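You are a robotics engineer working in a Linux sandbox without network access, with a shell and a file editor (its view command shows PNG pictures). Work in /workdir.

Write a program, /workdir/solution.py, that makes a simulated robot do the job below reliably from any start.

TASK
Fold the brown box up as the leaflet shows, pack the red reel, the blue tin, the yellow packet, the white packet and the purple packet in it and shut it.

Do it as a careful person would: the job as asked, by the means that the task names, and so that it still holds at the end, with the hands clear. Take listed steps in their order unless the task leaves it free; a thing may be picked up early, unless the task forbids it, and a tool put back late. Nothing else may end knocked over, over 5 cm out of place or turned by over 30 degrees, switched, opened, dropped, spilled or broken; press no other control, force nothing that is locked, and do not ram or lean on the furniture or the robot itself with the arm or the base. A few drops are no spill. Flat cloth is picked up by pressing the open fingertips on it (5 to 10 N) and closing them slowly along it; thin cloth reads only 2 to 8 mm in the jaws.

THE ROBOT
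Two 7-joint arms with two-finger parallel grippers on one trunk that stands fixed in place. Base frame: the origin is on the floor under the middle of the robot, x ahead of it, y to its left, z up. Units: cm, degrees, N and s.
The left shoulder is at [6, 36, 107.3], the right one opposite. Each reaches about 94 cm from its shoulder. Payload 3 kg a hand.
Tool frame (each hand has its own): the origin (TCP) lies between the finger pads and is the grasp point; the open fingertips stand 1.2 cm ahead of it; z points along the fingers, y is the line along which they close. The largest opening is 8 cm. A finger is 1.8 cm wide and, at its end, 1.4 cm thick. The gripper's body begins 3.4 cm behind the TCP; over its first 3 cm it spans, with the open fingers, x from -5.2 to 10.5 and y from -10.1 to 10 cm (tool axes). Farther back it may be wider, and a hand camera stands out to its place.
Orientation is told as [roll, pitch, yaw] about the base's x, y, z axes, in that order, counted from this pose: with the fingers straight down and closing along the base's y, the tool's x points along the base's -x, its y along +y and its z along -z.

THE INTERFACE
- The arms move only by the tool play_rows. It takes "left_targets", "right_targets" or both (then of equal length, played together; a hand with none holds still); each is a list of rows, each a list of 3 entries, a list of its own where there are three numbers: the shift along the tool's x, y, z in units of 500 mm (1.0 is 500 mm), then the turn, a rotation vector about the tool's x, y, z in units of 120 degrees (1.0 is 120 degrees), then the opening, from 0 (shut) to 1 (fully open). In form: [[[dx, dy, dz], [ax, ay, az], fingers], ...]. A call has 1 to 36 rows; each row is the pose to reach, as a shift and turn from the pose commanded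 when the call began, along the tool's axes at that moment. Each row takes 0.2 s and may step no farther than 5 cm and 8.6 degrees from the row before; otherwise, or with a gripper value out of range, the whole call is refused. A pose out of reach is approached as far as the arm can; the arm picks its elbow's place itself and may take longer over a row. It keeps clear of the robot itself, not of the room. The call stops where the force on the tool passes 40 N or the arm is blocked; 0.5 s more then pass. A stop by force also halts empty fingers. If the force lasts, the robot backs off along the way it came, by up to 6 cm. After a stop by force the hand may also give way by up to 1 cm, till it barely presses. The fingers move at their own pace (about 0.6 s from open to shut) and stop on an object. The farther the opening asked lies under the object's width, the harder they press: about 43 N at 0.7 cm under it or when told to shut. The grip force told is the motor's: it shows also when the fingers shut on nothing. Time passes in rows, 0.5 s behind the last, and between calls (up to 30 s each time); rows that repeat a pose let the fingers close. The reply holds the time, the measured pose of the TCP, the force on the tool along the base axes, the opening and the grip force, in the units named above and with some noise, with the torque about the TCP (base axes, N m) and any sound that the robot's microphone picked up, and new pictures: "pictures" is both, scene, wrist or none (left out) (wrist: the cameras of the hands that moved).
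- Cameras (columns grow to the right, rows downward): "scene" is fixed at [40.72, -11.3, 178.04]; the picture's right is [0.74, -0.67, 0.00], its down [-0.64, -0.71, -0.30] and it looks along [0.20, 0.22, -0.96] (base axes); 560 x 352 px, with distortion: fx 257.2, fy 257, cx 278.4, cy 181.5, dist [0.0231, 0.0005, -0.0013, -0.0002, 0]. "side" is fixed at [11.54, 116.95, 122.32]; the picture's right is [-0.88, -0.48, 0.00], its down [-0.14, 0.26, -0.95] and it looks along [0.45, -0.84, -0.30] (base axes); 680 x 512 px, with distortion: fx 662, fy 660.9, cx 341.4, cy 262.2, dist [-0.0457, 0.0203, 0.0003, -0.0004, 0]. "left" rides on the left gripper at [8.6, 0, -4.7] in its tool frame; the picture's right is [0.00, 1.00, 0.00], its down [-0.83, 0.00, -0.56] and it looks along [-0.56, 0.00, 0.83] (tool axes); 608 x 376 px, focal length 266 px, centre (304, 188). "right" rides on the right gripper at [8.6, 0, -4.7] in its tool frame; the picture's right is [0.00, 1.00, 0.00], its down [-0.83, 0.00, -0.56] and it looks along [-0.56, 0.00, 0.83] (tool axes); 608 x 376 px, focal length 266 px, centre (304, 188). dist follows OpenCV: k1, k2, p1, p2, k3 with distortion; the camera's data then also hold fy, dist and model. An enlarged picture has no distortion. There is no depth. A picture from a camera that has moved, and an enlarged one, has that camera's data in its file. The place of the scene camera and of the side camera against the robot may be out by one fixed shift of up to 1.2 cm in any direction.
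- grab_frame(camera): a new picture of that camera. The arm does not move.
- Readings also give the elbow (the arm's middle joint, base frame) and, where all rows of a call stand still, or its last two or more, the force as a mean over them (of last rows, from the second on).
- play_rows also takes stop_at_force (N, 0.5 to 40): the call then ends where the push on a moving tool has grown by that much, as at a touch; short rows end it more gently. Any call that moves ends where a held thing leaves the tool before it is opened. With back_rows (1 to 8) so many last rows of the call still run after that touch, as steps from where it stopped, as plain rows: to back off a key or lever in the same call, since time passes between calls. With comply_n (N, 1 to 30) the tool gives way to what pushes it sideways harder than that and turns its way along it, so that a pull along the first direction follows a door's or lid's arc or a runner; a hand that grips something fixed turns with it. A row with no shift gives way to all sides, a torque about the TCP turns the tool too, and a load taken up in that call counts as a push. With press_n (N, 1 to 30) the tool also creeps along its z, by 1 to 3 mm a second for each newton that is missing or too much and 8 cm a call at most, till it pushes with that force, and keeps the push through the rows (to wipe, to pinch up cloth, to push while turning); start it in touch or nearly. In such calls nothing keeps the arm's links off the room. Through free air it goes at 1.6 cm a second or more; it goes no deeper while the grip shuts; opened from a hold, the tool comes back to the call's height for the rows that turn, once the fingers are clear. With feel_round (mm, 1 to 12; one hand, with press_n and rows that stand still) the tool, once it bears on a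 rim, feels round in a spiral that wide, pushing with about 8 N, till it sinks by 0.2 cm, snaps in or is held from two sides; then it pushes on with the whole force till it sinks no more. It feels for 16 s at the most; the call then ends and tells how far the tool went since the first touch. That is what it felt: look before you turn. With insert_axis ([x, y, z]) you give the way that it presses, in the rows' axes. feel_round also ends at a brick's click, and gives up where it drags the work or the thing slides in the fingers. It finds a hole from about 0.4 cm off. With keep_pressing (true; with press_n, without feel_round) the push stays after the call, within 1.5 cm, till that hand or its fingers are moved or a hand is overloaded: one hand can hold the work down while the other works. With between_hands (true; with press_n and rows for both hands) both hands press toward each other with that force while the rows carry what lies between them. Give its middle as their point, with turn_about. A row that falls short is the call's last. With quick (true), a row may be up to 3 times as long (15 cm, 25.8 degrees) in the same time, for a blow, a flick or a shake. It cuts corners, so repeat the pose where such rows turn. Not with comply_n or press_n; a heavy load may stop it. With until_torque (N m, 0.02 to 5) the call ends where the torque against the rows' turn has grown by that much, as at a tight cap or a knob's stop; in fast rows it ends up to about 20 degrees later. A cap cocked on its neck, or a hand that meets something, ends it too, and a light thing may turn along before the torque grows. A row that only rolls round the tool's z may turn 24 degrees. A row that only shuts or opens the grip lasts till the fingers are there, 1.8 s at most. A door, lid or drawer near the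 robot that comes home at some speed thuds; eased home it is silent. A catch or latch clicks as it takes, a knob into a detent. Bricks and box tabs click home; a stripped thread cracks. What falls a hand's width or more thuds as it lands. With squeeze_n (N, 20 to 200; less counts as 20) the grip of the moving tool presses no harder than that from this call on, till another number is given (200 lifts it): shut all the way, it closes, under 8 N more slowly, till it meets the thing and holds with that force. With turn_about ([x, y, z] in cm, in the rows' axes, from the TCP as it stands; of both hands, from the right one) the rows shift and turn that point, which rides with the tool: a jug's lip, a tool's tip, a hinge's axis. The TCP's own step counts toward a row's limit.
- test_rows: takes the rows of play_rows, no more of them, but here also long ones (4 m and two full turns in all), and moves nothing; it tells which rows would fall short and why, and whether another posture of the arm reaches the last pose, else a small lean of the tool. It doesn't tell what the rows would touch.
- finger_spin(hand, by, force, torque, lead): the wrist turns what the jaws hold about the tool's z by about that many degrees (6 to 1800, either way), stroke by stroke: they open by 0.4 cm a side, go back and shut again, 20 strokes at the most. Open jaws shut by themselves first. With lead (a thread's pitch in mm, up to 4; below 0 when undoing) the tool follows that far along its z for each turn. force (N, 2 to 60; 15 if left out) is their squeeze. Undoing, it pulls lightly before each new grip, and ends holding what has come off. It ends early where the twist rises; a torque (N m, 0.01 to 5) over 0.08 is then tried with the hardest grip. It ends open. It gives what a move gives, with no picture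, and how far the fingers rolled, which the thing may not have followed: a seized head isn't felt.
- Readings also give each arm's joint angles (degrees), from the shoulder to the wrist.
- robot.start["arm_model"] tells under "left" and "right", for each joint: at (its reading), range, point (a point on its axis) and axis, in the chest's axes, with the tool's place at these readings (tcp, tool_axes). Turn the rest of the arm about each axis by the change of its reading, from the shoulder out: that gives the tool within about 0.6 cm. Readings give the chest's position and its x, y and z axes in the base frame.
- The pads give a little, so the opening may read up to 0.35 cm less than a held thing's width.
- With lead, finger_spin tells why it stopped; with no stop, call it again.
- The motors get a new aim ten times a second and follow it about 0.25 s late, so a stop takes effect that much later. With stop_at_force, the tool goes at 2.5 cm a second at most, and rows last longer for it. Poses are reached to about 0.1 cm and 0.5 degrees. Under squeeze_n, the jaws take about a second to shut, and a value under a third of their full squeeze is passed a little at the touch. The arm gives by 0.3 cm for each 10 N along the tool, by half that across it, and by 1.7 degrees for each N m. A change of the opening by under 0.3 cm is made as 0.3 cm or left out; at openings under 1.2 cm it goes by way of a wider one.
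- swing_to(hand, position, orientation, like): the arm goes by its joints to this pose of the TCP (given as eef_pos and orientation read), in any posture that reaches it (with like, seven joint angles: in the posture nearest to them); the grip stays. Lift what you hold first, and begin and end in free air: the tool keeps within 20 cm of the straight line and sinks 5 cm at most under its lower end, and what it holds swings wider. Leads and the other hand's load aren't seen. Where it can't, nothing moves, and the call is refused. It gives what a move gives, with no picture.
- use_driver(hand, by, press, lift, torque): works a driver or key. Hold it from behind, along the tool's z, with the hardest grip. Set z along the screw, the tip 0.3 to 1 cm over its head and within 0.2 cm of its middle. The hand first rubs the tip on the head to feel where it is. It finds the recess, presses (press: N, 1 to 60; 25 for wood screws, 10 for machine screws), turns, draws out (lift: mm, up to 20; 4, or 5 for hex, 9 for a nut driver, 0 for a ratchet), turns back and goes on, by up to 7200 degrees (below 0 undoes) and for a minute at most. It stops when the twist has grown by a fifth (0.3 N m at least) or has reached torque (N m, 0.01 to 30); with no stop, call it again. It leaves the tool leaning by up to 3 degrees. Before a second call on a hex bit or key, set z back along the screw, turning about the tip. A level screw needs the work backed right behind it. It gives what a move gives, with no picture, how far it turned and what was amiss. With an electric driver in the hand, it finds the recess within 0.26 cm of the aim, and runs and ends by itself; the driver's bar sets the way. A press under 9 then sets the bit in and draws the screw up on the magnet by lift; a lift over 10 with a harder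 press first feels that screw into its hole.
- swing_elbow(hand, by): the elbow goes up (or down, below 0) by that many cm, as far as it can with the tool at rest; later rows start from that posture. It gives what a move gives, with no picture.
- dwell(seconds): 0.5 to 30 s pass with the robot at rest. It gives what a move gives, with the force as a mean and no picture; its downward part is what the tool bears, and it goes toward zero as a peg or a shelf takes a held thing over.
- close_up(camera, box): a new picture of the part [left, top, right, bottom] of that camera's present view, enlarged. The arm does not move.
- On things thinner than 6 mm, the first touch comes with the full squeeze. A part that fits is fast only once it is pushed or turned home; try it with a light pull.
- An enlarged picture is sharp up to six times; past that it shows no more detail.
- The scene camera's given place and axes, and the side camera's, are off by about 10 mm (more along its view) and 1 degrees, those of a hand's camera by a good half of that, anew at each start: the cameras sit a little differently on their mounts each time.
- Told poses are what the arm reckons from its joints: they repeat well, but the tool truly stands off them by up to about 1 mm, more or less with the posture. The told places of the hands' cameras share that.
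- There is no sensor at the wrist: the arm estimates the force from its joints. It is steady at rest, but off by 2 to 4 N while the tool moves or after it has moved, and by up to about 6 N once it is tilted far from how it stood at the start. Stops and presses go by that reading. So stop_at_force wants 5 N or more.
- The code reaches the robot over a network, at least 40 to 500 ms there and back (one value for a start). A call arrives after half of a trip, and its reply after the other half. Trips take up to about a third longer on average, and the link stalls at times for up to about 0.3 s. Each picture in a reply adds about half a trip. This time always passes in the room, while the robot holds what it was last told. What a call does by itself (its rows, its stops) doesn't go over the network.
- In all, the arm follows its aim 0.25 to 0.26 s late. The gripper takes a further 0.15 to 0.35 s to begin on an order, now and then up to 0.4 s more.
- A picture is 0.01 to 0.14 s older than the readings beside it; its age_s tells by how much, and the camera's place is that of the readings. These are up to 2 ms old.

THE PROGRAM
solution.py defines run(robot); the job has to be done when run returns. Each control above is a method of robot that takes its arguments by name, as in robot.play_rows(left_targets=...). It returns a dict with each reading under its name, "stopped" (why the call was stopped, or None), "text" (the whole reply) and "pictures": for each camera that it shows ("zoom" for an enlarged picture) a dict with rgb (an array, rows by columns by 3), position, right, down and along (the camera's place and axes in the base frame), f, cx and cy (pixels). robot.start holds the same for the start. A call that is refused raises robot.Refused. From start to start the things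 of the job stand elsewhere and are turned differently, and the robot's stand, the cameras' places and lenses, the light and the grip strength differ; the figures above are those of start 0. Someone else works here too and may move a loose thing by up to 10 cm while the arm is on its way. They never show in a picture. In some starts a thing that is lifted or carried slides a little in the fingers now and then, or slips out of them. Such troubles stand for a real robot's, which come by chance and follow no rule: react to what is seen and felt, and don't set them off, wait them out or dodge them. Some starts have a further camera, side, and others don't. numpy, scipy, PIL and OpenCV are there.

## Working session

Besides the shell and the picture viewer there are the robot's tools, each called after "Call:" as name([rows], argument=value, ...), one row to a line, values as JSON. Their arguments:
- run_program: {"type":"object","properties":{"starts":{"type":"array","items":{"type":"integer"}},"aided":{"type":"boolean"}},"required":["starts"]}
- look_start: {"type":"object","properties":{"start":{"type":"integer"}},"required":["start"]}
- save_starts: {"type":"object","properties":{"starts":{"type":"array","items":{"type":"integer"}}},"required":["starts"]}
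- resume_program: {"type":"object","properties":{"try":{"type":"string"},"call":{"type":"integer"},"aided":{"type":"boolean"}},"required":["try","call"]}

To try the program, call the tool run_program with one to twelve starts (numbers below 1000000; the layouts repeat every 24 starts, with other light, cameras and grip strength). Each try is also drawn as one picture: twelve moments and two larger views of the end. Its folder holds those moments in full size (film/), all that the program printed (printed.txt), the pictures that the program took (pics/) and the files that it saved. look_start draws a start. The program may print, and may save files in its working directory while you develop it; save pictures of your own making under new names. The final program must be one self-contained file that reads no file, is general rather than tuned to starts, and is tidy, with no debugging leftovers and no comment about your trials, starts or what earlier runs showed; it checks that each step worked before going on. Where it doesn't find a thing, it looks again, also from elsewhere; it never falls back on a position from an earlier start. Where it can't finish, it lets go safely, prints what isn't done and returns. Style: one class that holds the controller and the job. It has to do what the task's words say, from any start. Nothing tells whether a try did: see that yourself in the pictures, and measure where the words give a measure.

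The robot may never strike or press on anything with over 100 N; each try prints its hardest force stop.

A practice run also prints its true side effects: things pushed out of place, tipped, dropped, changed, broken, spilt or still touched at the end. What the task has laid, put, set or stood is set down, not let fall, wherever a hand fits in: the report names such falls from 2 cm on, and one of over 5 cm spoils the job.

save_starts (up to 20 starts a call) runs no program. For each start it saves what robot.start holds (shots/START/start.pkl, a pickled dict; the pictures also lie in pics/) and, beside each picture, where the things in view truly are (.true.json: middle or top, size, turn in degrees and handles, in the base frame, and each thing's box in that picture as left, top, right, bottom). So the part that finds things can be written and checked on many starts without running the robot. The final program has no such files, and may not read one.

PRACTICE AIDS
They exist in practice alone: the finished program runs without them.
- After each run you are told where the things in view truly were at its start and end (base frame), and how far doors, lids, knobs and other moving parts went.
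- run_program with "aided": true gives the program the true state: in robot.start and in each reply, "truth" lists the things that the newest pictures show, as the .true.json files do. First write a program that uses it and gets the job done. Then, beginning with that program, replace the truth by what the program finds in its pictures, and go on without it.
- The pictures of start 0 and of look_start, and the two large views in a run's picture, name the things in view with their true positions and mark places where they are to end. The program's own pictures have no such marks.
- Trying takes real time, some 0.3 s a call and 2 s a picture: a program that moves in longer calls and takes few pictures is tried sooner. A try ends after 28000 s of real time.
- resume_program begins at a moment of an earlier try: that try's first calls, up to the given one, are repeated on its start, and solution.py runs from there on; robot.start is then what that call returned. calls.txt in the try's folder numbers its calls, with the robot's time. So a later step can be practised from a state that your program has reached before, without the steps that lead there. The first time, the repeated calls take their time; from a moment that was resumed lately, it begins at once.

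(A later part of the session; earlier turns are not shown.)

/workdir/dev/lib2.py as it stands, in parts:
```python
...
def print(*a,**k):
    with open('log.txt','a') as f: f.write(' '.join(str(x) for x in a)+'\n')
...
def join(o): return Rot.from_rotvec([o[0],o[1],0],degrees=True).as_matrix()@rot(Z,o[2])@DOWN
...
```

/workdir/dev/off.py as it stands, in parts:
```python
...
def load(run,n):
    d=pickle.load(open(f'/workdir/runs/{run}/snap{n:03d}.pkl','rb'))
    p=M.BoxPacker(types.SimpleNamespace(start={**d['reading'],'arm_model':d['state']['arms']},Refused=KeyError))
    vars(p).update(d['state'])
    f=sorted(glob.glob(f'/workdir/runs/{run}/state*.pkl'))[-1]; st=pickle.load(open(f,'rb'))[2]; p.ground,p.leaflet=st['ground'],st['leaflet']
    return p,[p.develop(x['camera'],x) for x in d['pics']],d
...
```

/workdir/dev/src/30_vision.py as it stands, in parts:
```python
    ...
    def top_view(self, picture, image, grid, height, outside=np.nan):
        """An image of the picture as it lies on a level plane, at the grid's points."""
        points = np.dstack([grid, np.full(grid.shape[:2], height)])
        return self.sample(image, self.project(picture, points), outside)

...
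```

```bash
cd /workdir && cat dev/wrap.py; ls runs | tail -12; nproc
```

```text
# ======== dev wrapper (not part of the final program) ========
import os, math, pickle, base64, traceback, json, builtins
np.set_printoptions(suppress=True, linewidth=200, precision=2)
def log(*a):
    with open('log.txt', 'a') as f: f.write(' '.join(str(x) for x in a) + '\n')
def hand_boxes(w):
    B=[(-2.2,2.2,-10.1,10.1,-6,-3.4),(-3.1,3.1,-10.1,10.1,-10,-6),(-5.2,-3,-1.3,1.3,-8.5,-4.5),(7.3,10.6,-1.4,1.4,-8.5,-5.2),(3,7.3,-.6,.6,-10.3,-7.3),(-4.2,4.2,-8.8,4.2,-15,-10),(-1,1,4,10,-12.5,-10),(-4.5,4.5,-4.5,4.5,-25,-15)]
    for k in(1,-1): B+=[(-.9,.9,*sorted((k*w/2,k*(w/2+1.18))),-.8,1.2),(-1.05,1.05,*sorted((k*w/2,k*(w/2+2.6))),-3.4,-.8)]
    return np.array(B).reshape(-1,3,2)
_G=np.array([(a,b,c) for a in(0,.5,1) for b in np.linspace(0,1,7) for c in(0,.5,1)])
def cloud(w):
    B=hand_boxes(w); return (B[:,None,:,0]+_G[None]*(B[:,None,:,1]-B[:,None,:,0])).reshape(-1,3)
def gap(a,b):
    if np.linalg.norm(a[0]-b[0])>45: return 9
    out=[]
    for (p,R,w),(q,S,v) in((a,b),(b,a)):
        P=(cloud(w)@R.T+p-q)@S; B=hand_boxes(v); D=np.maximum(B[None,:,:,0]-P[:,None],P[:,None]-B[None,:,:,1])
        out.append((np.linalg.norm(np.maximum(D,0),axis=2)+np.minimum(D.max(2),0)).min())
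    return min(out)
KEEP=('arms','mounts','tints','table','edge','ground','leaflet','box','angles','items')
def where():
    return '/'.join(f'{f.name}' for f in traceback.extract_stack() if hasattr(BoxPacker,f.name) and f.name not in('work','attempt','move','go','call','plan_rows','fold'))
class Dev(BoxPacker):
    n=0; trace=(); digits=0
    def __init__(s,robot):
        if STATE and 'arm_model' not in robot.start: robot.start['arm_model']=None
        super().__init__(robot); s.T={}; s.seen={}; s.dumps=0; s.upd(robot.start)
    def upd(s,r):
        for t in r.get('truth') or []:
            o=s.T.get(t['name']); s.T[t['name']]=t
            if o and (t['name'] in ITEMS or t['name']=='brown box') and math.dist(o['centre'],t['centre'])>2 and not any(k in where() for k in('slide','pack','lay_out','push_on')): log(f"   #{s.n} MOVED {t['name']} {o['centre']} -> {t['centre']} in {where()}")
        if r.get('truth'): s.fresh={t['name'] for t in r['truth']}
    def call(s,control,**a):
        r=super().call(control,**a); s.n+=1; s.upd(r)
        extra=[l for l in r['text'].split('\n') if l.strip() and not l.startswith(('t:','left_','right_','chest','left joints','right joints','stops so far','picture','Picture'))]
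        if extra and control!='grab_frame': log(f'   #{s.n} ! {where()}:',' | '.join(extra)[:200])
        if control in('play_rows','dwell'):
            F=max(np.linalg.norm(r[h+'_contact_force']) for h in HANDS)
            if F>34: log(f'   #{s.n} force {F:.0f} in {where()}')
            if s.T and any(k in where() for k in s.trace) and 'travel' not in where(): s.tr(' '.join(f"{h[0]}{s.to_box(s.measured(h)[0]+s.measured(h)[1]@TIP).round(1)} F{(np.array(r[h+'_contact_force'])@s.box_axes()).round(0)} w{r[h+'_width']:.1f}" for h in HANDS if h+'_targets' in a),True)
        return r
    def plan_rows(s,paths,step):
        rows=super().plan_rows(paths,step)
        if GUARD:
            g=min((gap(*[{**s.goal,**row}[h] for h in HANDS]),i) for i,row in enumerate(rows))
            if g[0]<1: log(f'   #{s.n+1} hands {g[0]:.1f} apart, row {g[1]}/{len(rows)} in {where()}')
            if s.edge:
                low=min([c[c[:,0]>s.edge-.3][:,2].min(initial=200) for row in rows for p,R,w in row.values() if p[2]<s.table+9 for c in[cloud(w)[:8*len(_G)]@R.T+p]],default=200)-s.table
                if low<.2: log(f'   #{s.n+1} body {low:.1f} over table in {where()}')
        return rows
    def tr(s,tag='',grab=False):
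        if grab: s.call('grab_frame',camera='scene')
        ab=lambda n:''.join(w[0] if w in('left','right') else w[:2].title() for w in n[10:].split())
        ch={k:t['now'] for k,t in s.T.items() if 'now' in t and abs(t['now']-s.seen.get(k,0))>(.15 if s.digits else .9)}; s.seen.update(ch)
        b=s.T.get('brown box',{})
        log(f"  #{s.n} t{s.reading['t']:.0f} {tag}",*([b.get('centre'),b.get('yaw'),b.get('tilt')] if b else []),' '.join(f'{ab(k)}={v:.{s.digits}f}' for k,v in sorted(ch.items())))
    def snap(s,*c):
        P=super().snap(*c); s.raw=[({k:p[k] for k in('rgb','position','right','down','along','f','fy','cx','cy','dist','camera') if k in p}) for p in P]
        if DUMP:
            s.dumps+=1
            pickle.dump(dict(pics=s.raw,reading={k:v for k,v in s.reading.items() if k not in('pictures','truth')},T=s.T,where=where(),step=s.step,state={k:getattr(s,k) for k in KEEP if k not in('ground','leaflet')}),open(f'snap{s.dumps:03d}.pkl','wb'))
        return P
    def fit_box(s,*a,**k):
        s.count=super().fit_box(*a,**k); return s.count
    def look(s,*a,**k):
        P=super().look(*a,**k); s.tr(f'look {s.box} n{s.count}'); return P
    def search_box(s,P): log('   search_box',s.count); return super().search_box(P)
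    def search_item(s,n):
        log('   search',n); super().search_item(n); log('   found',s.items[n],s.T.get(n,{}).get('centre'))
    def withdraw(s):
        import sys; log(f'  #{s.n} WITHDRAW',sys.exc_info()[1],[f.name for f in traceback.extract_tb(sys.exc_info()[2])][-6:]); s.tr('',bool(s.T)); return super().withdraw()
    def refine_item(s,n,*a,**k):
        ok=super().refine_item(n,*a,**k); t=s.T.get(n); log(f'   #{s.n} {where().split("/")[-2]} {n}',ok,s.items[n],*([t['centre'],t['yaw'],t['tilt']] if t else [])); return ok
    def survey(s):
        super().survey(); s.tr(f'survey {s.box} table {s.table:.2f} edge {s.edge:.2f} n{s.count}'); log('  ',*[f'{n[0]}{p.round(0)}' for n,p in s.items.items()])
    def measure(s,name,P):
        a=super().measure(name,P); t=s.T.get('brown box '+{'front':'front wall','back':'back wall','flap':'lid flap'}.get(name,name.replace('far','left').replace('near','right').replace('wing','lid wing')))
        log(f"   measure {name} {a}",*([t['now']] if t and t['name'] in s.fresh else [])); return a
    def steps(s):
        def wrapped(i,name,step):
            def f():
                s.step=name
                if not os.path.exists(f'state{i:02d}.pkl'): pickle.dump((s.n,i,{k:getattr(s,k) for k in KEEP}),open(f'state{i:02d}.pkl','wb'))
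                log(f"== {i} {name} (call {s.n}, t {s.reading['t']:.0f})"); step()
            return name,f
        return [wrapped(i,*x) for i,x in enumerate(super().steps())][FIRST:LAST]
def run(robot):
    d=Dev(robot); d.trace=TRACE
    if STATE:
        import zlib; d.n,_,st=pickle.loads(zlib.decompress(base64.b64decode(STATE))); vars(d).update(st)
    try: MAIN(d)
    except Exception: log(traceback.format_exc()); raise
    log(f"END call {d.n} t {d.reading['t']:.0f}")
MAIN=lambda d:d.work()
060_start9
061_start9
062_start9
063_start9
064_start9
065_start9
066_start0
066_start13
066_start16
066_start22
066_start4
066_start7
2
```

```bash
cd /workdir && cat dev/dry.py; cat dev/off.py; cat dev/sub.py; cat dev/tile.py; ls runs/066_start13 runs/066_start13/film
```

```text
"""geometry dry run with a fake robot: dry.py layout"""
import sys,os,pickle,types,glob,subprocess
sys.path.insert(0,'/workdir/dev'); os.chdir('/workdir'); from sum import truth
src=''.join(open(f).read() for f in sorted(glob.glob('dev/src/*.py')))+open('dev/wrap.py').read()+'FIRST,LAST,TRACE,DUMP,GUARD,STATE=1,None,[],0,1,None\n'
exec(src)
def log(*a):
    if not str(a[0]).startswith('==') or not os.environ.get('Q'): print(*a)
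class Fake:
    class Refused(Exception): pass
    def __init__(s,n):
        s.start=pickle.load(open(f'/workdir/shots/{n}/start.pkl','rb')); s.r=dict(s.start); s.r['text']='click'; s.far={}; s.q={h:np.array([-64,28,88,132,-37,53,-43.]) for h in HANDS}; s.bad={}
    def play_rows(s,**a):
        for h in HANDS:
            rows=a.get(h+'_targets')
            if not rows: continue
            p=np.array(s.r[h+'_eef_pos']); R=Rotation.from_euler('xyz',s.r[h+'_orientation'],degrees=True).as_matrix()@DOWN
            prev=np.zeros(3),Rotation.identity()
            for d,t,w in rows:
                cur=np.array(d)*50,Rotation.from_rotvec(np.array(t)*120,degrees=True)
                assert np.linalg.norm(cur[0]-prev[0])<5 and np.degrees((prev[1].inv()*cur[1]).magnitude())<8.6; prev=cur
                q=p+R@cur[0]; S=R@cur[1].as_matrix(); v=q-S[:,2]*20.7-(6,36*HANDS[h],107.3); ax=v@S[:,2]; rad=np.linalg.norm(v-ax*S[:,2])
                reach=np.hypot(ax,rad-8.8); k=(h,where())
                if reach>70.3 and reach>s.far.get(k,0)+.3: s.far[k]=reach; print(f'   reach {reach:.1f}',*k)
                if IK:
                    def m(j):
                        t,Rj,_=s.d.linkage(h,j); return [*(t-q),*(Rotation.from_matrix(Rj@S.T).as_rotvec(degrees=True)/2),(BoxPacker.elbow_angle(s.d,h,j)-30)/10]
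                    j=s.q[h]=least_squares(m,s.q[h],method='lm',max_nfev=40).x; lo,hi=np.transpose(s.d.arms[h]['range']); mg=np.minimum(j-lo,hi-j); mg[[0,2]]=99
                    if mg.min()<min(14,s.bad.get((s.d.step,h),(99,))[0]): s.bad[(s.d.step,h)]=(round(mg.min()),k[1],'J%d'%(mg.argmin()+1),j.round())
            s.r[h+'_eef_pos']=q; s.r[h+'_orientation']=Rotation.from_matrix(S@DOWN).as_euler('xyz',degrees=True); s.r[h+'_width']=w*8; N=len(rows)
        s.r['t']+=N*.2+.8; return dict(s.r)
    def dwell(s,seconds): s.r['t']+=seconds; return dict(s.r)
class Dry(Dev):
    def spread_elbow(s,h): pass
    def elbow_angle(s,h,j): return 30
    def snap(s,*c): return []
    def fit_box(s,*a,**k): s.count=99; return 99
    def tr(s,*a): pass
    def refine_item(s,*a): return True
    def check_grip(s,*a): pass
    def packed(s,n): return True
    def measure(s,n,*a): return s.angles[n]
    def slide(s,n,h,plan,*a):
        w=plan(); print(f'   slide {n} {h} {w[0].round()} -> {w[-1].round()} {len(w)}'); super().slide(n,h,plan,*a)
    def drag(s,p): print('   drag',p[0].round(),p[-1].round()); super().drag(p); s.box=p[0]+(p[-1]-p[0])/1.05
if __name__=='__main__':
  IK=os.environ.get('IK'); EDGE=os.environ.get('EDGE')
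  LAST=int(sys.argv[1]) or None
  for n in map(int,sys.argv[2:]):
    T=truth(n); d=Dry(Fake(n)); d.table=74.; d.box=vec(*T['brown box']['centre'][:2],T['brown box']['yaw'])
    sc=d.develop('scene',d.robot.start['pictures']['scene']); d.edge=float(EDGE or d.find_edge([sc])); d.robot.d=d; d.step=''; d.map_table([sc])
    g=d.grid(); rows=d.ground[(g[:,0,0]>d.edge+5)&(g[:,0,0]<d.edge+40)].mean(0)>.2; d.ground=rows&(g[...,0]>d.edge)&~d.leaflet
    d.items={k:vec(*T[k]['centre'][:2],T[k]['yaw']) for k in ITEMS}; print('LAYOUT',n,round(d.edge,1)); os.chdir('/tmp')
    d.park(*HANDS); d.work(); os.chdir('/workdir')
    for k,v in d.robot.bad.items(): print('  limit',*k,*v)
"""offline helper: load(run, snapN) -> (module, BoxPacker with that state, developed pictures, dump)"""
import sys,glob,pickle,types,numpy as np
np.set_printoptions(suppress=True,linewidth=200,precision=2)
M=types.ModuleType('M'); exec(compile(''.join(open(f).read() for f in sorted(glob.glob('/workdir/dev/src/*.py'))),'prog','exec'),M.__dict__)
def load(run,n):
    d=pickle.load(open(f'/workdir/runs/{run}/snap{n:03d}.pkl','rb'))
    p=M.BoxPacker(types.SimpleNamespace(start={**d['reading'],'arm_model':d['state']['arms']},Refused=KeyError))
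    vars(p).update(d['state'])
    f=sorted(glob.glob(f'/workdir/runs/{run}/state*.pkl'))[-1]; st=pickle.load(open(f,'rb'))[2]; p.ground,p.leaflet=st['ground'],st['leaflet']
    return p,[p.develop(x['camera'],x) for x in d['pics']],d
from scipy.optimize import least_squares
from scipy.spatial.transform import Rotation
def ik(p,h,pose,elbow,seed=None):
    def m(q):
        t,R,_=p.linkage(h,q); return [*(t-pose[0]),*(Rotation.from_matrix(R@pose[1].T).as_rotvec(degrees=True)/2),(p.elbow_angle(h,q)-elbow)/10]
    k=M.HANDS[h]; r=least_squares(m,seed if seed is not None else [-40,40,70 if h=='left' else 70,120,-45,50,60]); return r.x,r.cost
import glob
def sub(old,new,count=1):
    hits=[f for f in sorted(glob.glob('/workdir/dev/src/*.py')) if old in open(f).read()]
    assert len(hits)==1 and (count==0 or open(hits[0]).read().count(old)==count),(old[:60],hits)
    s=open(hits[0]).read(); open(hits[0],'w').write(s.replace(old,new))
def cut(start,end,new):
    """replace from `start` up to (not including) `end`"""
    hits=[f for f in sorted(glob.glob('/workdir/dev/src/*.py')) if start in open(f).read()]
    assert len(hits)==1,(start,hits)
    s=open(hits[0]).read(); i=s.index(start); j=s.index(end,i+1) if end else len(s); open(hits[0],'w').write(s[:i]+new+s[j:])
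import sys,glob
from PIL import Image,ImageDraw
out=sys.argv[1]; n=int(sys.argv[2]); w=int(sys.argv[3]); fs=sys.argv[4:]
ims=[Image.open(f).convert('RGB') for f in fs]
ims=[i.resize((w,int(i.height*w/i.width)),Image.LANCZOS) for i in ims]
h=max(i.height for i in ims)
W=Image.new('RGB',(w*n,h*((len(ims)+n-1)//n)))
for k,(i,f) in enumerate(zip(ims,fs)):
    ImageDraw.Draw(i).text((4,4),f.split('/')[-1][:-4],fill='yellow'); W.paste(i,(w*(k%n),h*(k//n)))
W.save(out)
runs/066_start13:
calls.txt
film
film.png
log.txt
pics
printed.txt
snap001.pkl
snap002.pkl
snap003.pkl
snap004.pkl
snap005.pkl
snap006.pkl
snap007.pkl
snap008.pkl
snap009.pkl
snap010.pkl
snap011.pkl
snap012.pkl
snap013.pkl
snap014.pkl
snap015.pkl
snap016.pkl
snap017.pkl
snap018.pkl
snap019.pkl
snap020.pkl
snap021.pkl
snap022.pkl
snap023.pkl
snap024.pkl
snap025.pkl
snap026.pkl
snap027.pkl
snap028.pkl
snap029.pkl
snap030.pkl
snap031.pkl
snap032.pkl
snap033.pkl
snap034.pkl
snap035.pkl
snap036.pkl
snap037.pkl
snap038.pkl
snap039.pkl
snap040.pkl
snap041.pkl
snap042.pkl
snap043.pkl
snap044.pkl
snap045.pkl
snap046.pkl
snap047.pkl
solution.py
state00.pkl
state01.pkl
state02.pkl
state03.pkl
state04.pkl
state05.pkl
state06.pkl
state07.pkl
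state08.pkl
state09.pkl
state10.pkl
state11.pkl
state12.pkl
state13.pkl
state14.pkl
state15.pkl
state16.pkl
state17.pkl
state18.pkl
state19.pkl
state20.pkl

runs/066_start13/film:
00_0s.png
01_78s.png
02_164s.png
03_328s.png
04_522s.png
05_638s.png
06_742s.png
07_859s.png
08_959s.png
09_1056s.png
10_1104s.png
11_1161s.png
```

```bash
cd /workdir && sed -n '/== 20/,$p' runs/066_start13/log.txt | cut -c1-220 | head -40; echo; sed -n '/== 20/,$p' runs/065_start9/log.txt | cut -c1-220 | head -40
```

```text
== 20 shut the box (call 413, t 959)
   #416 MOVED brown box [50.5, 3.0, 74.1] -> [50.6, 10.1, 74.1] in shut/travel
   #416 MOVED red reel [54.7, -1.1, 75.2] -> [54.9, 6.0, 75.2] in shut/travel
   #416 MOVED blue tin [46.4, -1.1, 75.2] -> [46.5, 6.0, 75.2] in shut/travel
   #416 MOVED yellow packet [45.3, 5.9, 75.2] -> [45.4, 12.9, 75.2] in shut/travel
   #416 MOVED white packet [50.7, 4.8, 75.1] -> [50.8, 11.8, 75.1] in shut/travel
   #416 MOVED purple packet [55.9, 5.8, 75.2] -> [56.1, 12.9, 75.2] in shut/travel
   #418 MOVED brown box [50.6, 10.1, 74.1] -> [50.7, 14.5, 74.1] in shut
   #418 MOVED red reel [54.9, 6.0, 75.2] -> [55.0, 10.4, 75.2] in shut
   #418 MOVED blue tin [46.5, 6.0, 75.2] -> [46.6, 10.4, 75.2] in shut
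   #418 MOVED yellow packet [45.4, 12.9, 75.2] -> [45.5, 17.3, 75.2] in shut
   #418 MOVED white packet [50.8, 11.8, 75.1] -> [50.9, 16.2, 75.1] in shut
   #418 MOVED purple packet [56.1, 12.9, 75.2] -> [56.2, 17.3, 75.2] in shut
  #433 t1007 look [ 50.53   3.59 178.7 ] n50 [50.7, 14.8, 74.1] 180.0 0 BaWa=66 Li=26 LiFl=64
   measure lid 8
  #433 WITHDRAW the lid doesn't stay folded ['attempt', 'f', 'fold']
  #434 t1007  [50.7, 14.8, 74.1] 180.0 0 
== 20 shut the box (call 438, t 1012)
  #456 t1056 look [ 50.38   3.97 177.56] n50 [50.7, 15.2, 74.1] 179.0 0 
   measure lid 8
  #456 WITHDRAW the lid doesn't stay folded ['attempt', 'f', 'fold']
  #457 t1056  [50.7, 15.2, 74.1] 179.0 0 
== 20 shut the box (call 461, t 1062)
  #478 t1103 look [ 50.12   4.45 176.03] n54 [50.8, 15.8, 74.1] 178.0 0 
   measure lid 36
  #478 WITHDRAW the lid doesn't stay folded ['attempt', 'f', 'fold']
  #479 t1103  [50.8, 15.8, 74.1] 178.0 0 
== 20 shut the box (call 483, t 1109)
  #502 t1156 look [ 49.88   5.07 173.71] n56 [50.9, 16.5, 74.1] 176.0 0 
   measure lid 36
  #502 WITHDRAW the lid doesn't stay folded ['attempt', 'f', 'fold']
  #503 t1156  [50.9, 16.5, 74.1] 176.0 0 
END call 507 t 1161

== 20 shut the box (call 520, t 1183)
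  #525 t1196 l[-0.  -9.5  4.2] F[ 0. -4. -1.] w5.1 [55.7, 2.4, 74.1] 178.0 0 
  #527 t1200 r[-0.   8.3  7.7] F[-0.  3. -1.] w6.1 [55.7, 2.4, 74.1] 178.0 0 BaWa=89 Li=28
  #529 t1202 r[-0.1  7.2  7.7] F[ 0.  5. -1.] w6.1 [55.7, 2.5, 74.1] 178.0 0 BaWa=91 Li=38
  #531 t1205 r[-0.   5.9  6.9] F[-1.  3.  1.] w6.1 [55.7, 2.4, 74.1] 178.0 0 Li=65 rBaEa=94
  #533 t1210 l[ 0.  -7.8  8.1] F[-2. -3.  0.] w5.1 [55.7, 2.4, 74.1] 178.0 0 LiFl=104 rBaEa=92
  #535 t1212 l[-0.  -8.2  6.7] F[-1. -4. -1.] w5.1 r[-0.   5.5  6.4] F[-0.  2.  1.] w6.1 [55.7, 2.5, 74.1] 178.0 0 Li=76
  #537 t1215 l[ -0.  -11.7   8.5] F[-1.  2. -0.] w5.1 [55.7, 2.5, 74.1] 178.0 0 LiFl=97
  #539 t1219 r[-0.   3.6  5.4] F[2. 4. 4.] w6.1 [55.9, 3.9, 74.1] 177.0 0 Li=92 LiFl=88
  #541 t1225 l[-0.  -5.2  5.6] F[-1. -3.  0.] w5.1 [55.9, 4.0, 74.1] 177.0 0 
  #543 t1232  [55.9, 4.0, 74.1] 177.0 0 
  #545 t1235 l[ 0.  -5.3 13. ] F[-1. -4. -3.] w5.1 r[-0.   3.6 12.8] F[-0.  2. -2.] w6.1 [55.9, 4.0, 74.1] 177.0 0 BaWa=88 lBaEa=91 rBaEa=91
  #551 t1243 look [ 55.96   4.05 177.12] n405 [55.9, 4.0, 74.1] 177.0 0 
== 21 push the box onto the table (call 551, t 1243)
  #555 t1254 l[ 3.9 -0.   2.5] F[ 0. -2.  0.] w8.0 [63.2, 3.6, 74.1] 177.0 0 lBaEa=90 Li=91 rSi=90
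  #557 t1256 l[5.9 0.  2.5] F[-1. -2.  0.] w8.0 [63.2, 3.6, 74.1] 177.0 0 
  #559 t1259 l[ 5.9  0.  10.7] F[-1. -1.  0.] w8.0 [63.2, 3.6, 74.1] 177.0 0 
  #563 t1263 look [ 63.31   3.68 177.09] n371 [63.2, 3.6, 74.1] 177.0 0 
END call 563 t 1263
```

```bash
cd /workdir && sed -n '/== 13/,/== 15/p' runs/066_start4/log.txt | cut -c1-260 | head -50; sed -n '/== 13/,/== 15/p' runs/066_start7/log.txt | cut -c1-260 | head -50
```

```text
== 13 fold the flap (call 265, t 636)
   #270 ! fold_flap/crease: stopped in row 10 (right hand): the force on the tool passed its limit at 77 N (the readings are from after the stop); the commanded pose is now the measured one
  #270 WITHDRAW a hand was stopped ['fold', 'fold_flap', 'crease', 'go', 'move']
  #271 t650  [51.2, 1.9, 74.5] -180.0 3 Li=-0
  #280 t665 look [ 51.16   1.89 180.16] n287 [51.2, 1.9, 74.1] -180.0 0 
   measure flap 12 0.6
  #280 WITHDRAW a hand was stopped ['fold', 'fold', 'fold_flap', 'crease', 'go', 'move']
  #281 t665  [51.2, 1.9, 74.1] -180.0 0 
== 13 fold the flap (call 285, t 672)
   #290 MOVED brown box [51.2, 1.9, 74.6] -> [56.0, 5.2, 74.5] in fold_flap/crease
  #298 t705 look [ 55.49   2.68 169.44] n130 [56.0, 5.2, 74.1] 170.0 0 LiFl=33
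   measure flap 112 33.1
== 14 fold the back (call 298, t 705)
  #307 t719 look [ 54.45   2.21 170.6 ] n135 [54.9, 4.7, 74.1] 171.0 0 
  #316 t734 look [ 54.4    2.19 170.53] n133 [54.9, 4.7, 74.1] 171.0 0 
  #325 t749 look [ 54.38   2.19 170.5 ] n131 [54.8, 4.7, 74.1] 171.0 0 
  #336 t766 look [ 54.76   4.63 170.83] n271 [54.8, 4.6, 74.1] 171.0 0 
  #345 t781 look [ 50.41   1.95 180.24] n296 [50.5, 1.9, 74.1] -180.0 0 
   #351 ! raise_back: stopped in row 6 (right hand): the force on the tool passed its limit at 62 N (the readings are from after the stop); the commanded pose is now the measured one
  #351 WITHDRAW a hand was stopped ['fold', 'raise_back', 'go', 'move']
  #352 t797  [50.7, 1.8, 74.3] -180.0 1 Li=-1 LiFl=1 WaTo=90
  #361 t813 look [ 50.47   1.93 181.43] n179 [50.5, 2.0, 74.1] -179.0 0 InWa=90 Li=-3 LiFl=12 WaTo=89
   measure back 0
  #361 WITHDRAW a hand was stopped ['f', 'fold', 'fold', 'raise_back', 'go', 'move']
  #362 t813  [50.5, 2.0, 74.1] -179.0 0 
== 14 fold the back (call 366, t 820)
   #372 ! raise_back: stopped in row 6 (right hand): the force on the tool passed its limit at 57 N (the readings are from after the stop); the commanded pose is now the measured one
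  #372 WITHDRAW a hand was stopped ['fold', 'raise_back', 'go', 'move']
  #373 t836  [50.6, 1.8, 74.2] -179.0 1 InWa=91 LiFl=1
  #382 t851 look [ 50.2    1.9  182.64] n179 [50.3, 1.9, 74.1] -177.0 0 LiFl=12 WaTo=88
   measure back 0
  #382 WITHDRAW a hand was stopped ['f', 'fold', 'fold', 'raise_back', 'go', 'move']
  #383 t851  [50.3, 1.9, 74.1] -177.0 0 
== 14 fold the back (call 387, t 858)
  #397 t874 look [ 49.99   1.99 181.58] n279 [50.0, 2.0, 74.1] -179.0 0 Li=-1
   #403 ! raise_back: stopped in row 7 (right hand): the force on the tool passed its limit at 59 N (the readings are from after the stop); the commanded pose is now the measured one
  #403 WITHDRAW a hand was stopped ['fold', 'raise_back', 'go', 'move']
  #404 t891  [50.2, 1.8, 74.4] -178.0 3 InWa=92 LiFl=1
  #414 t908 look [ 49.64   1.95 183.08] n179 [49.7, 1.9, 74.1] -177.0 0 Li=-3 LiFl=12 WaTo=88
   measure back 0
  #414 WITHDRAW a hand was stopped ['f', 'fold', 'fold', 'raise_back', 'go', 'move']
  #415 t908  [49.7, 1.9, 74.1] -177.0 0 
== 14 fold the back (call 419, t 915)
  #428 t929 look [ 50.35   2.   180.96] n275 [50.4, 2.0, 74.1] -179.0 0 InWa=89 Li=-1 WaTo=90
   #434 ! raise_back: stopped in row 5 (right hand): the force on the tool passed its limit at 47 N (the readings are from after the stop); the commanded pose is now the measured one
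  #434 WITHDRAW a hand was stopped ['fold', 'raise_back', 'go', 'move']
  #435 t945  [50.5, 1.9, 74.2] -179.0 0 LiFl=1 WaTo=92
  #444 t961 look [ 50.33   1.92 181.66] n179 [50.4, 2.0, 74.1] -178.0 0 Li=-3 LiFl=12 WaTo=90
   measure back 0
  #444 WITHDRAW a hand was stopped ['f', 'fold', 'fold', 'raise_back', 'go', 'move']
== 13 fold the flap (call 327, t 750)
   #331 ! fold_flap/crease: stopped in row 11 (right hand): the force on the tool passed its limit at 41 N (the readings are from after the stop); the commanded pose is now the measured one
  #331 WITHDRAW a hand was stopped ['fold', 'fold_flap', 'crease', 'go', 'move']
  #332 t762  [51.0, 1.9, 74.6] -180.0 3 
  #343 t781 look [ 50.99   1.81 180.34] n212 [51.0, 2.0, 74.1] -180.0 0 
   measure flap 16 0.5
  #343 WITHDRAW a hand was stopped ['fold', 'fold', 'fold_flap', 'crease', 'go', 'move']
  #344 t781  [51.0, 2.0, 74.1] -180.0 0 
== 13 fold the flap (call 348, t 787)
  #361 t820 look [ 50.97   1.83 180.28] n237 [51.0, 2.0, 74.1] -180.0 0 LiFl=76
   measure flap 76 76.4
== 14 fold the back (call 361, t 820)
   #370 ! raise_back: stopped in row 11 (right hand): the force on the tool passed its limit at 49 N (the readings are from after the stop); the commanded pose is now the measured one
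  #370 WITHDRAW a hand was stopped ['fold', 'raise_back', 'go', 'move']
  #371 t852  [50.7, 2.4, 74.2] 176.0 0 BaWa=51 InWa=90 Li=72 LiFl=22 rBaEa=133 rLiWi=101 WaTo=91
   #373 MOVED brown box [50.8, 2.8, 74.1] -> [50.6, 4.5, 80.6] in withdraw/withdraw/lift
   #375 ! withdraw/withdraw/lift: stopped in row 6 (left hand): the held thing left the tool; the commanded pose is now the measured one
   #377 MOVED brown box [50.8, 4.4, 80.5] -> [46.3, 3.6, 80.7] in look/look/travel
   #377 ! look/look/travel: stopped in row 3 (left hand): the held thing left the tool; the commanded pose is now the measured one
   #378 MOVED brown box [46.3, 3.6, 80.7] -> [50.6, 7.1, 74.1] in look/look/travel
  #382 t869 look [ 50.67   4.55 181.58] n53 [50.6, 7.1, 74.1] -178.0 0 BaWa=35 InWa=92 Li=43 LiFl=37 rBaEa=94 rLiWi=93 WaTo=87
   measure back 56
  #382 WITHDRAW a hand was stopped ['f', 'fold', 'fold', 'raise_back', 'go', 'move']
  #383 t869  [50.6, 7.1, 74.1] -178.0 0 
== 14 fold the back (call 387, t 875)
   #391 ! raise_back: stopped in row 6 (left hand): the force on the tool passed its limit at 54 N (the readings are from after the stop); the commanded pose is now the measured one
  #391 WITHDRAW a hand was stopped ['fold', 'raise_back', 'go', 'move']
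  #392 t886  [50.6, 7.1, 74.1] -178.0 0 InWa=88 WaTo=92
  #402 t903 look [ 50.61   7.29 181.49] n161 [50.6, 7.4, 74.1] -179.0 0 
   measure back 44
  #402 WITHDRAW a hand was stopped ['f', 'fold', 'fold', 'raise_back', 'go', 'move']
  #403 t903  [50.6, 7.4, 74.1] -179.0 0 
== 14 fold the back (call 407, t 910)
  #427 t966 look [ 50.83   7.17 181.04] n161 [50.8, 7.3, 74.1] -179.0 0 BaWa=89 LiFl=36
   measure back 64
== 15 pack the yellow packet (call 427, t 966)
```

```bash
cd /workdir && ls runs/066_start4/film runs/066_start7/film; ls runs/066_start4/pics | head -5; grep -n "" runs/066_start4/calls.txt | sed -n 266,274p | cut -c1-200; grep -n "survey\|== " runs/066_start4/log.txt | cut -c1-150
```

```text
runs/066_start4/film:
00_0s.png
01_83s.png
02_166s.png
03_289s.png
04_465s.png
05_597s.png
06_705s.png
07_798s.png
08_853s.png
09_908s.png
10_945s.png
11_968s.png

runs/066_start7/film:
00_0s.png
01_108s.png
02_332s.png
03_465s.png
04_751s.png
05_886s.png
06_1020s.png
07_1086s.png
08_1247s.png
09_1353s.png
10_1507s.png
11_1514s.png
000_left.json
000_left.png
000_right.json
000_right.png
000_scene.json
266:266 641.2 s play_rows
267:267 643.2 s swing_to
268:268 645.3 s play_rows
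269:269 647.2 s play_rows
270:270 649.7 s play_rows
271:271 649.9 s grab_frame
272:272 651.7 s play_rows
273:273 654.4 s play_rows
274:274 656.5 s play_rows
1:== 0 find the blank and the things (call 0, t 0)
2:   #10 ! survey/survey/feel_table: stopped in row 14 (left hand): the force on the tool changed by as much as was asked; the commanded pose now lies
3:  #23 t38 survey [ 64.31   3.17 160.84] table 74.01 edge 46.16 n1770 [64.3, 3.1, 74.2] 161.0 0 
5:== 1 lay the blank out (call 23, t 38)
12:== 1 lay the blank out (call 51, t 112)
17:== 2 fold the far side (call 75, t 171)
24:== 3 fold the far side (call 90, t 211)
27:== 4 fold the near side (call 101, t 240)
30:== 5 fold the far front ear (call 113, t 274)
34:== 6 fold the near front ear (call 138, t 324)
37:== 7 fold the far back ear (call 156, t 366)
40:== 8 fold the near back ear (call 173, t 403)
43:== 9 fold the front (call 190, t 439)
48:== 10 fold the far wing (call 224, t 526)
55:== 11 fold the far wing (call 238, t 564)
58:== 12 fold the near wing (call 252, t 600)
61:== 13 fold the flap (call 265, t 636)
69:== 13 fold the flap (call 285, t 672)
73:== 14 fold the back (call 298, t 705)
86:== 14 fold the back (call 366, t 820)
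94:== 14 fold the back (call 387, t 858)
103:== 14 fold the back (call 419, t 915)
```

```bash
cd /workdir && cat > /tmp/e1.py <<'E'
import sys; sys.path.insert(0,'/workdir/dev')
from off import *
import glob
from scipy import ndimage
for run in ('066_start4','066_start7','066_start13','066_start22','066_start0'):
    for f in sorted(glob.glob(f'/workdir/runs/{run}/snap*.pkl')):
        d=pickle.load(open(f,'rb'))
        if d['step']=='fold the near wing': n=int(f[-7:-4])
    p,P,d=load(run,n)
    grid=p.grid(35,60,-60,50,0.1)
    print(run,n,'edge',round(p.edge,2),p.box)
    for pic in P:
        off=np.linalg.norm(p.top_view(pic,pic['chroma'],grid,p.table),axis=2)
        green=ndimage.binary_opening(off<0.12,np.ones((15,1))); first=green.argmax(0)
        xs=grid[first,np.arange(len(first)),0]; ok=(first>10)&np.isfinite(off[first-10,np.arange(len(first))])
        print('  ',pic['camera'],' '.join(f"{y}:{np.median(xs[k]):.1f}" for y in range(-60,50,10) for k in [ok&(grid[0,:,1]>=y)&(grid[0,:,1]<y+10)&(abs(xs-p.edge)<3)] if k.sum()>30))
E
python3 /tmp/e1.py; python3 dev/tile.py /tmp/a.png 2 700 runs/066_start4/film/07_798s.png runs/066_start4/film/10_945s.png
```

```text
066_start4 24 edge 46.16 [ 51.02   1.94 179.59]
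   scene -60:45.6 -40:46.3 20:46.1 30:46.2 40:46.2
   left -50:46.2 -40:46.1 10:46.1 20:46.1
   right -40:46.2 20:46.4 30:46.5
066_start7 29 edge 46.18 [ 50.84   1.89 179.56]
   scene -60:46.2 -50:46.1 10:46.3 20:46.3
   left -50:46.1 10:46.1 20:46.1
   right -40:46.2 20:46.3 30:46.3
066_start13 26 edge 46.15 [ 50.64   2.09 179.93]
   scene 10:46.4 30:46.3
   left -50:46.0 -40:46.1 10:46.2 20:46.2
   right -40:46.2 20:46.3 30:46.3
066_start22 25 edge 51.13 [ 56.28   2.12 178.93]
   scene -60:50.9 -50:50.9 10:51.2 20:51.2 40:51.4
   left -50:51.0 -40:51.1 10:51.1 20:51.2
   right -40:51.2 20:51.3 30:51.3
066_start0 25 edge 46.19 [ 50.73   3.27 180.87]
   scene 20:46.1
   left -50:46.2 -40:46.1 10:46.2 20:46.2
   right -40:46.2 30:46.5
```

View /tmp/a.png

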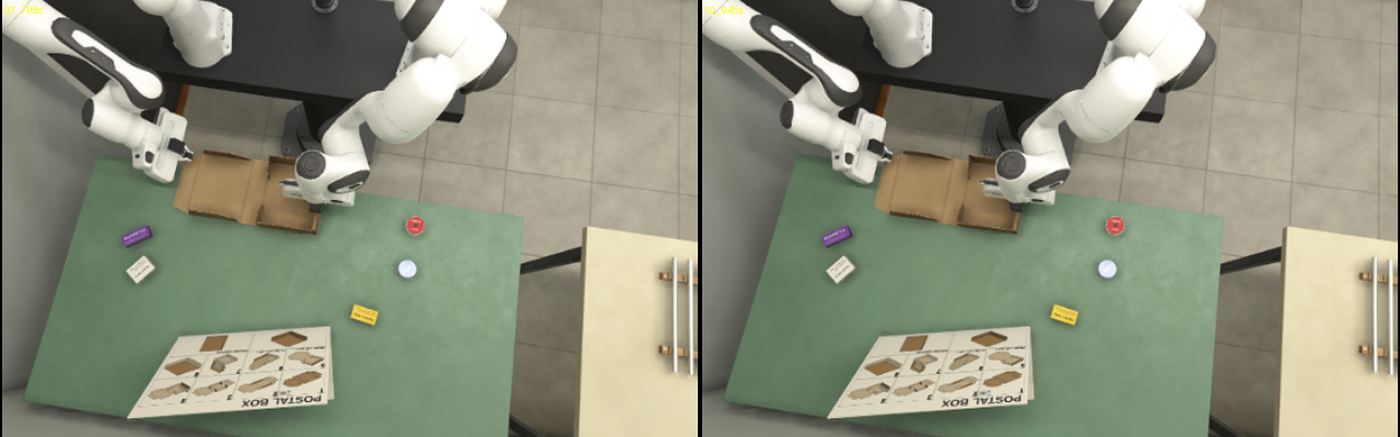

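```bash
cd /workdir && sed -n '/== 6 /,/== 7 /p' runs/066_start0/log.txt | cut -c1-300 | head -24; sed -n '/== 9 /,$p' runs/066_start0/log.txt | cut -c1-260 | head -14; grep -h "body" runs/066_start{7,16}/log.txt | cut -c1-260; for s in 0 4 7 13 16 22; do grep -h "roll_front" runs/066_start$s/log.txt | cut -c1-150 | head -8; echo; done
```

```text
== 6 fold the near front ear (call 143, t 332)
   #144 ! fold_ear/travel: left hand out of reach, approached as far as the arm can: row 14 (row 14: the arm would meet the robot's body; short by 0.6 cm and 1.0 degrees)
  #144 WITHDRAW a pose is out of reach ['fold', 'fold_ear', 'travel', 'move']
  #145 t337  [51.3, 2.2, 74.1] 179.0 0 
  #153 t347 look [ 51.36   2.32 178.84] n263 [51.3, 2.2, 74.1] 179.0 0 
   measure near front ear 0 -1.0
  #153 WITHDRAW a pose is out of reach ['f', 'fold', 'fold', 'fold_ear', 'travel', 'move']
  #154 t347  [51.3, 2.2, 74.1] 179.0 0 
== 6 fold the near front ear (call 158, t 352)
  #174 t384 look [ 51.43   2.35 178.72] n276 [51.4, 2.3, 74.1] 179.0 0 rFrEa=83 rSi=79
   measure near front ear 84 83.1
== 7 fold the far back ear (call 174, t 384)
== 9 fold the front (call 208, t 454)
   #228 ! roll_front/latch_front: stopped in row 5 (left hand): the force on the tool passed its limit at 47 N (the readings are from after the stop); the commanded pose is now the measured one
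  #228 WITHDRAW a hand was stopped ['fold', 'roll_front', 'latch_front', 'astride', 'go', 'move']
  #229 t507  [51.7, 2.3, 74.1] 179.0 0 BaWa=2 FrWa=88 InWa=94 lFrEa=90 lSi=90 rFrEa=90 rSi=88 WaTo=66
  #238 t521 look [ 52.13   2.33 178.61] n129 [51.4, 2.2, 74.1] 180.0 0 FrWa=52 InWa=66 lFrEa=82 lSi=81 Li=-2 rFrEa=83 rSi=81 WaTo=37
   measure front 52 51.5
  #238 WITHDRAW a hand was stopped ['fold', 'roll_front', 'latch_front', 'astride', 'go', 'move']
  #239 t521  [51.4, 2.2, 74.1] 180.0 0 
== 9 fold the front (call 243, t 526)
  #252 t539 look [ 49.71   3.26 181.65] n202 [49.7, 3.1, 74.1] -178.0 0 
   #264 ! roll_front: stopped in row 6 (left hand): the force on the tool passed its limit at 40 N (the readings are from after the stop); the commanded pose is now the measured one
  #264 WITHDRAW a hand was stopped ['fold', 'roll_front', 'go', 'move']
  #265 t575  [50.1, 3.1, 74.1] -178.0 0 FrWa=47 lFrEa=87 lSi=90 WaTo=47
  #275 t592 look [ 50.73   3.27 180.87] n143 [50.0, 3.2, 74.1] -178.0 0 FrWa=43 lFrEa=82 lSi=81 WaTo=37
   #165 ! fold_ear/travel: left hand out of reach, approached as far as the arm can: row 13 (row 13: the arm would meet the robot's body; short by 0.9 cm and 1.0 degrees)
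   #180 ! fold_ear/travel: left hand out of reach, approached as far as the arm can: row 13 (row 13: the arm would meet the robot's body; short by 1.1 cm and 1.0 degrees)
   #134 ! fold_ear/travel: left hand out of reach, approached as far as the arm can: row 13 (row 13: the arm would meet the robot's body; short by 1.0 cm and 1.0 degrees)
   #149 ! fold_ear/travel: left hand out of reach, approached as far as the arm can: row 13 (row 13: the arm would meet the robot's body; short by 1.0 cm and 1.0 degrees)
   #164 ! fold_ear/travel: left hand out of reach, approached as far as the arm can: row 13 (row 13: the arm would meet the robot's body; short by 1.0 cm and 1.0 degrees)
   #228 ! roll_front/latch_front: stopped in row 5 (left hand): the force on the tool passed its limit at 47 N (the readings are from after the stop);
  #228 WITHDRAW a hand was stopped ['fold', 'roll_front', 'latch_front', 'astride', 'go', 'move']
  #238 WITHDRAW a hand was stopped ['fold', 'roll_front', 'latch_front', 'astride', 'go', 'move']
   #264 ! roll_front: stopped in row 6 (left hand): the force on the tool passed its limit at 40 N (the readings are from after the stop); the command
  #264 WITHDRAW a hand was stopped ['fold', 'roll_front', 'go', 'move']
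  #275 WITHDRAW a hand was stopped ['f', 'fold', 'fold', 'roll_front', 'go', 'move']
   #292 ! roll_front: stopped in row 6 (left hand): the force on the tool passed its limit at 43 N (the readings are from after the stop); the command
  #292 WITHDRAW a hand was stopped ['fold', 'roll_front', 'go', 'move']

   #210 ! roll_front/latch_front: stopped in row 7 (left hand): the held thing left the tool; the commanded pose is now the measured one
   #215 ! roll_front/latch_front: heard: click, click

   #268 ! roll_front/latch_front: stopped in row 7 (left hand): the force on the tool changed by as much as was asked; the commanded pose now lies on 
   #271 ! roll_front/latch_front: heard: click, click

   #199 ! roll_front/latch_front: stopped in row 11 (left hand): the held thing left the tool; the commanded pose is now the measured one
   #200 ! roll_front/latch_front: stopped in row 3 (left hand): the held thing left the tool; the commanded pose is now the measured one
   #209 ! roll_front/latch_front: heard: click, click

   #248 force 36 in roll_front/latch_front
   #249 force 34 in roll_front/latch_front/wait
   #260 ! roll_front/latch_front: heard: click, click

   #212 ! roll_front/latch_front: heard: click, click
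```

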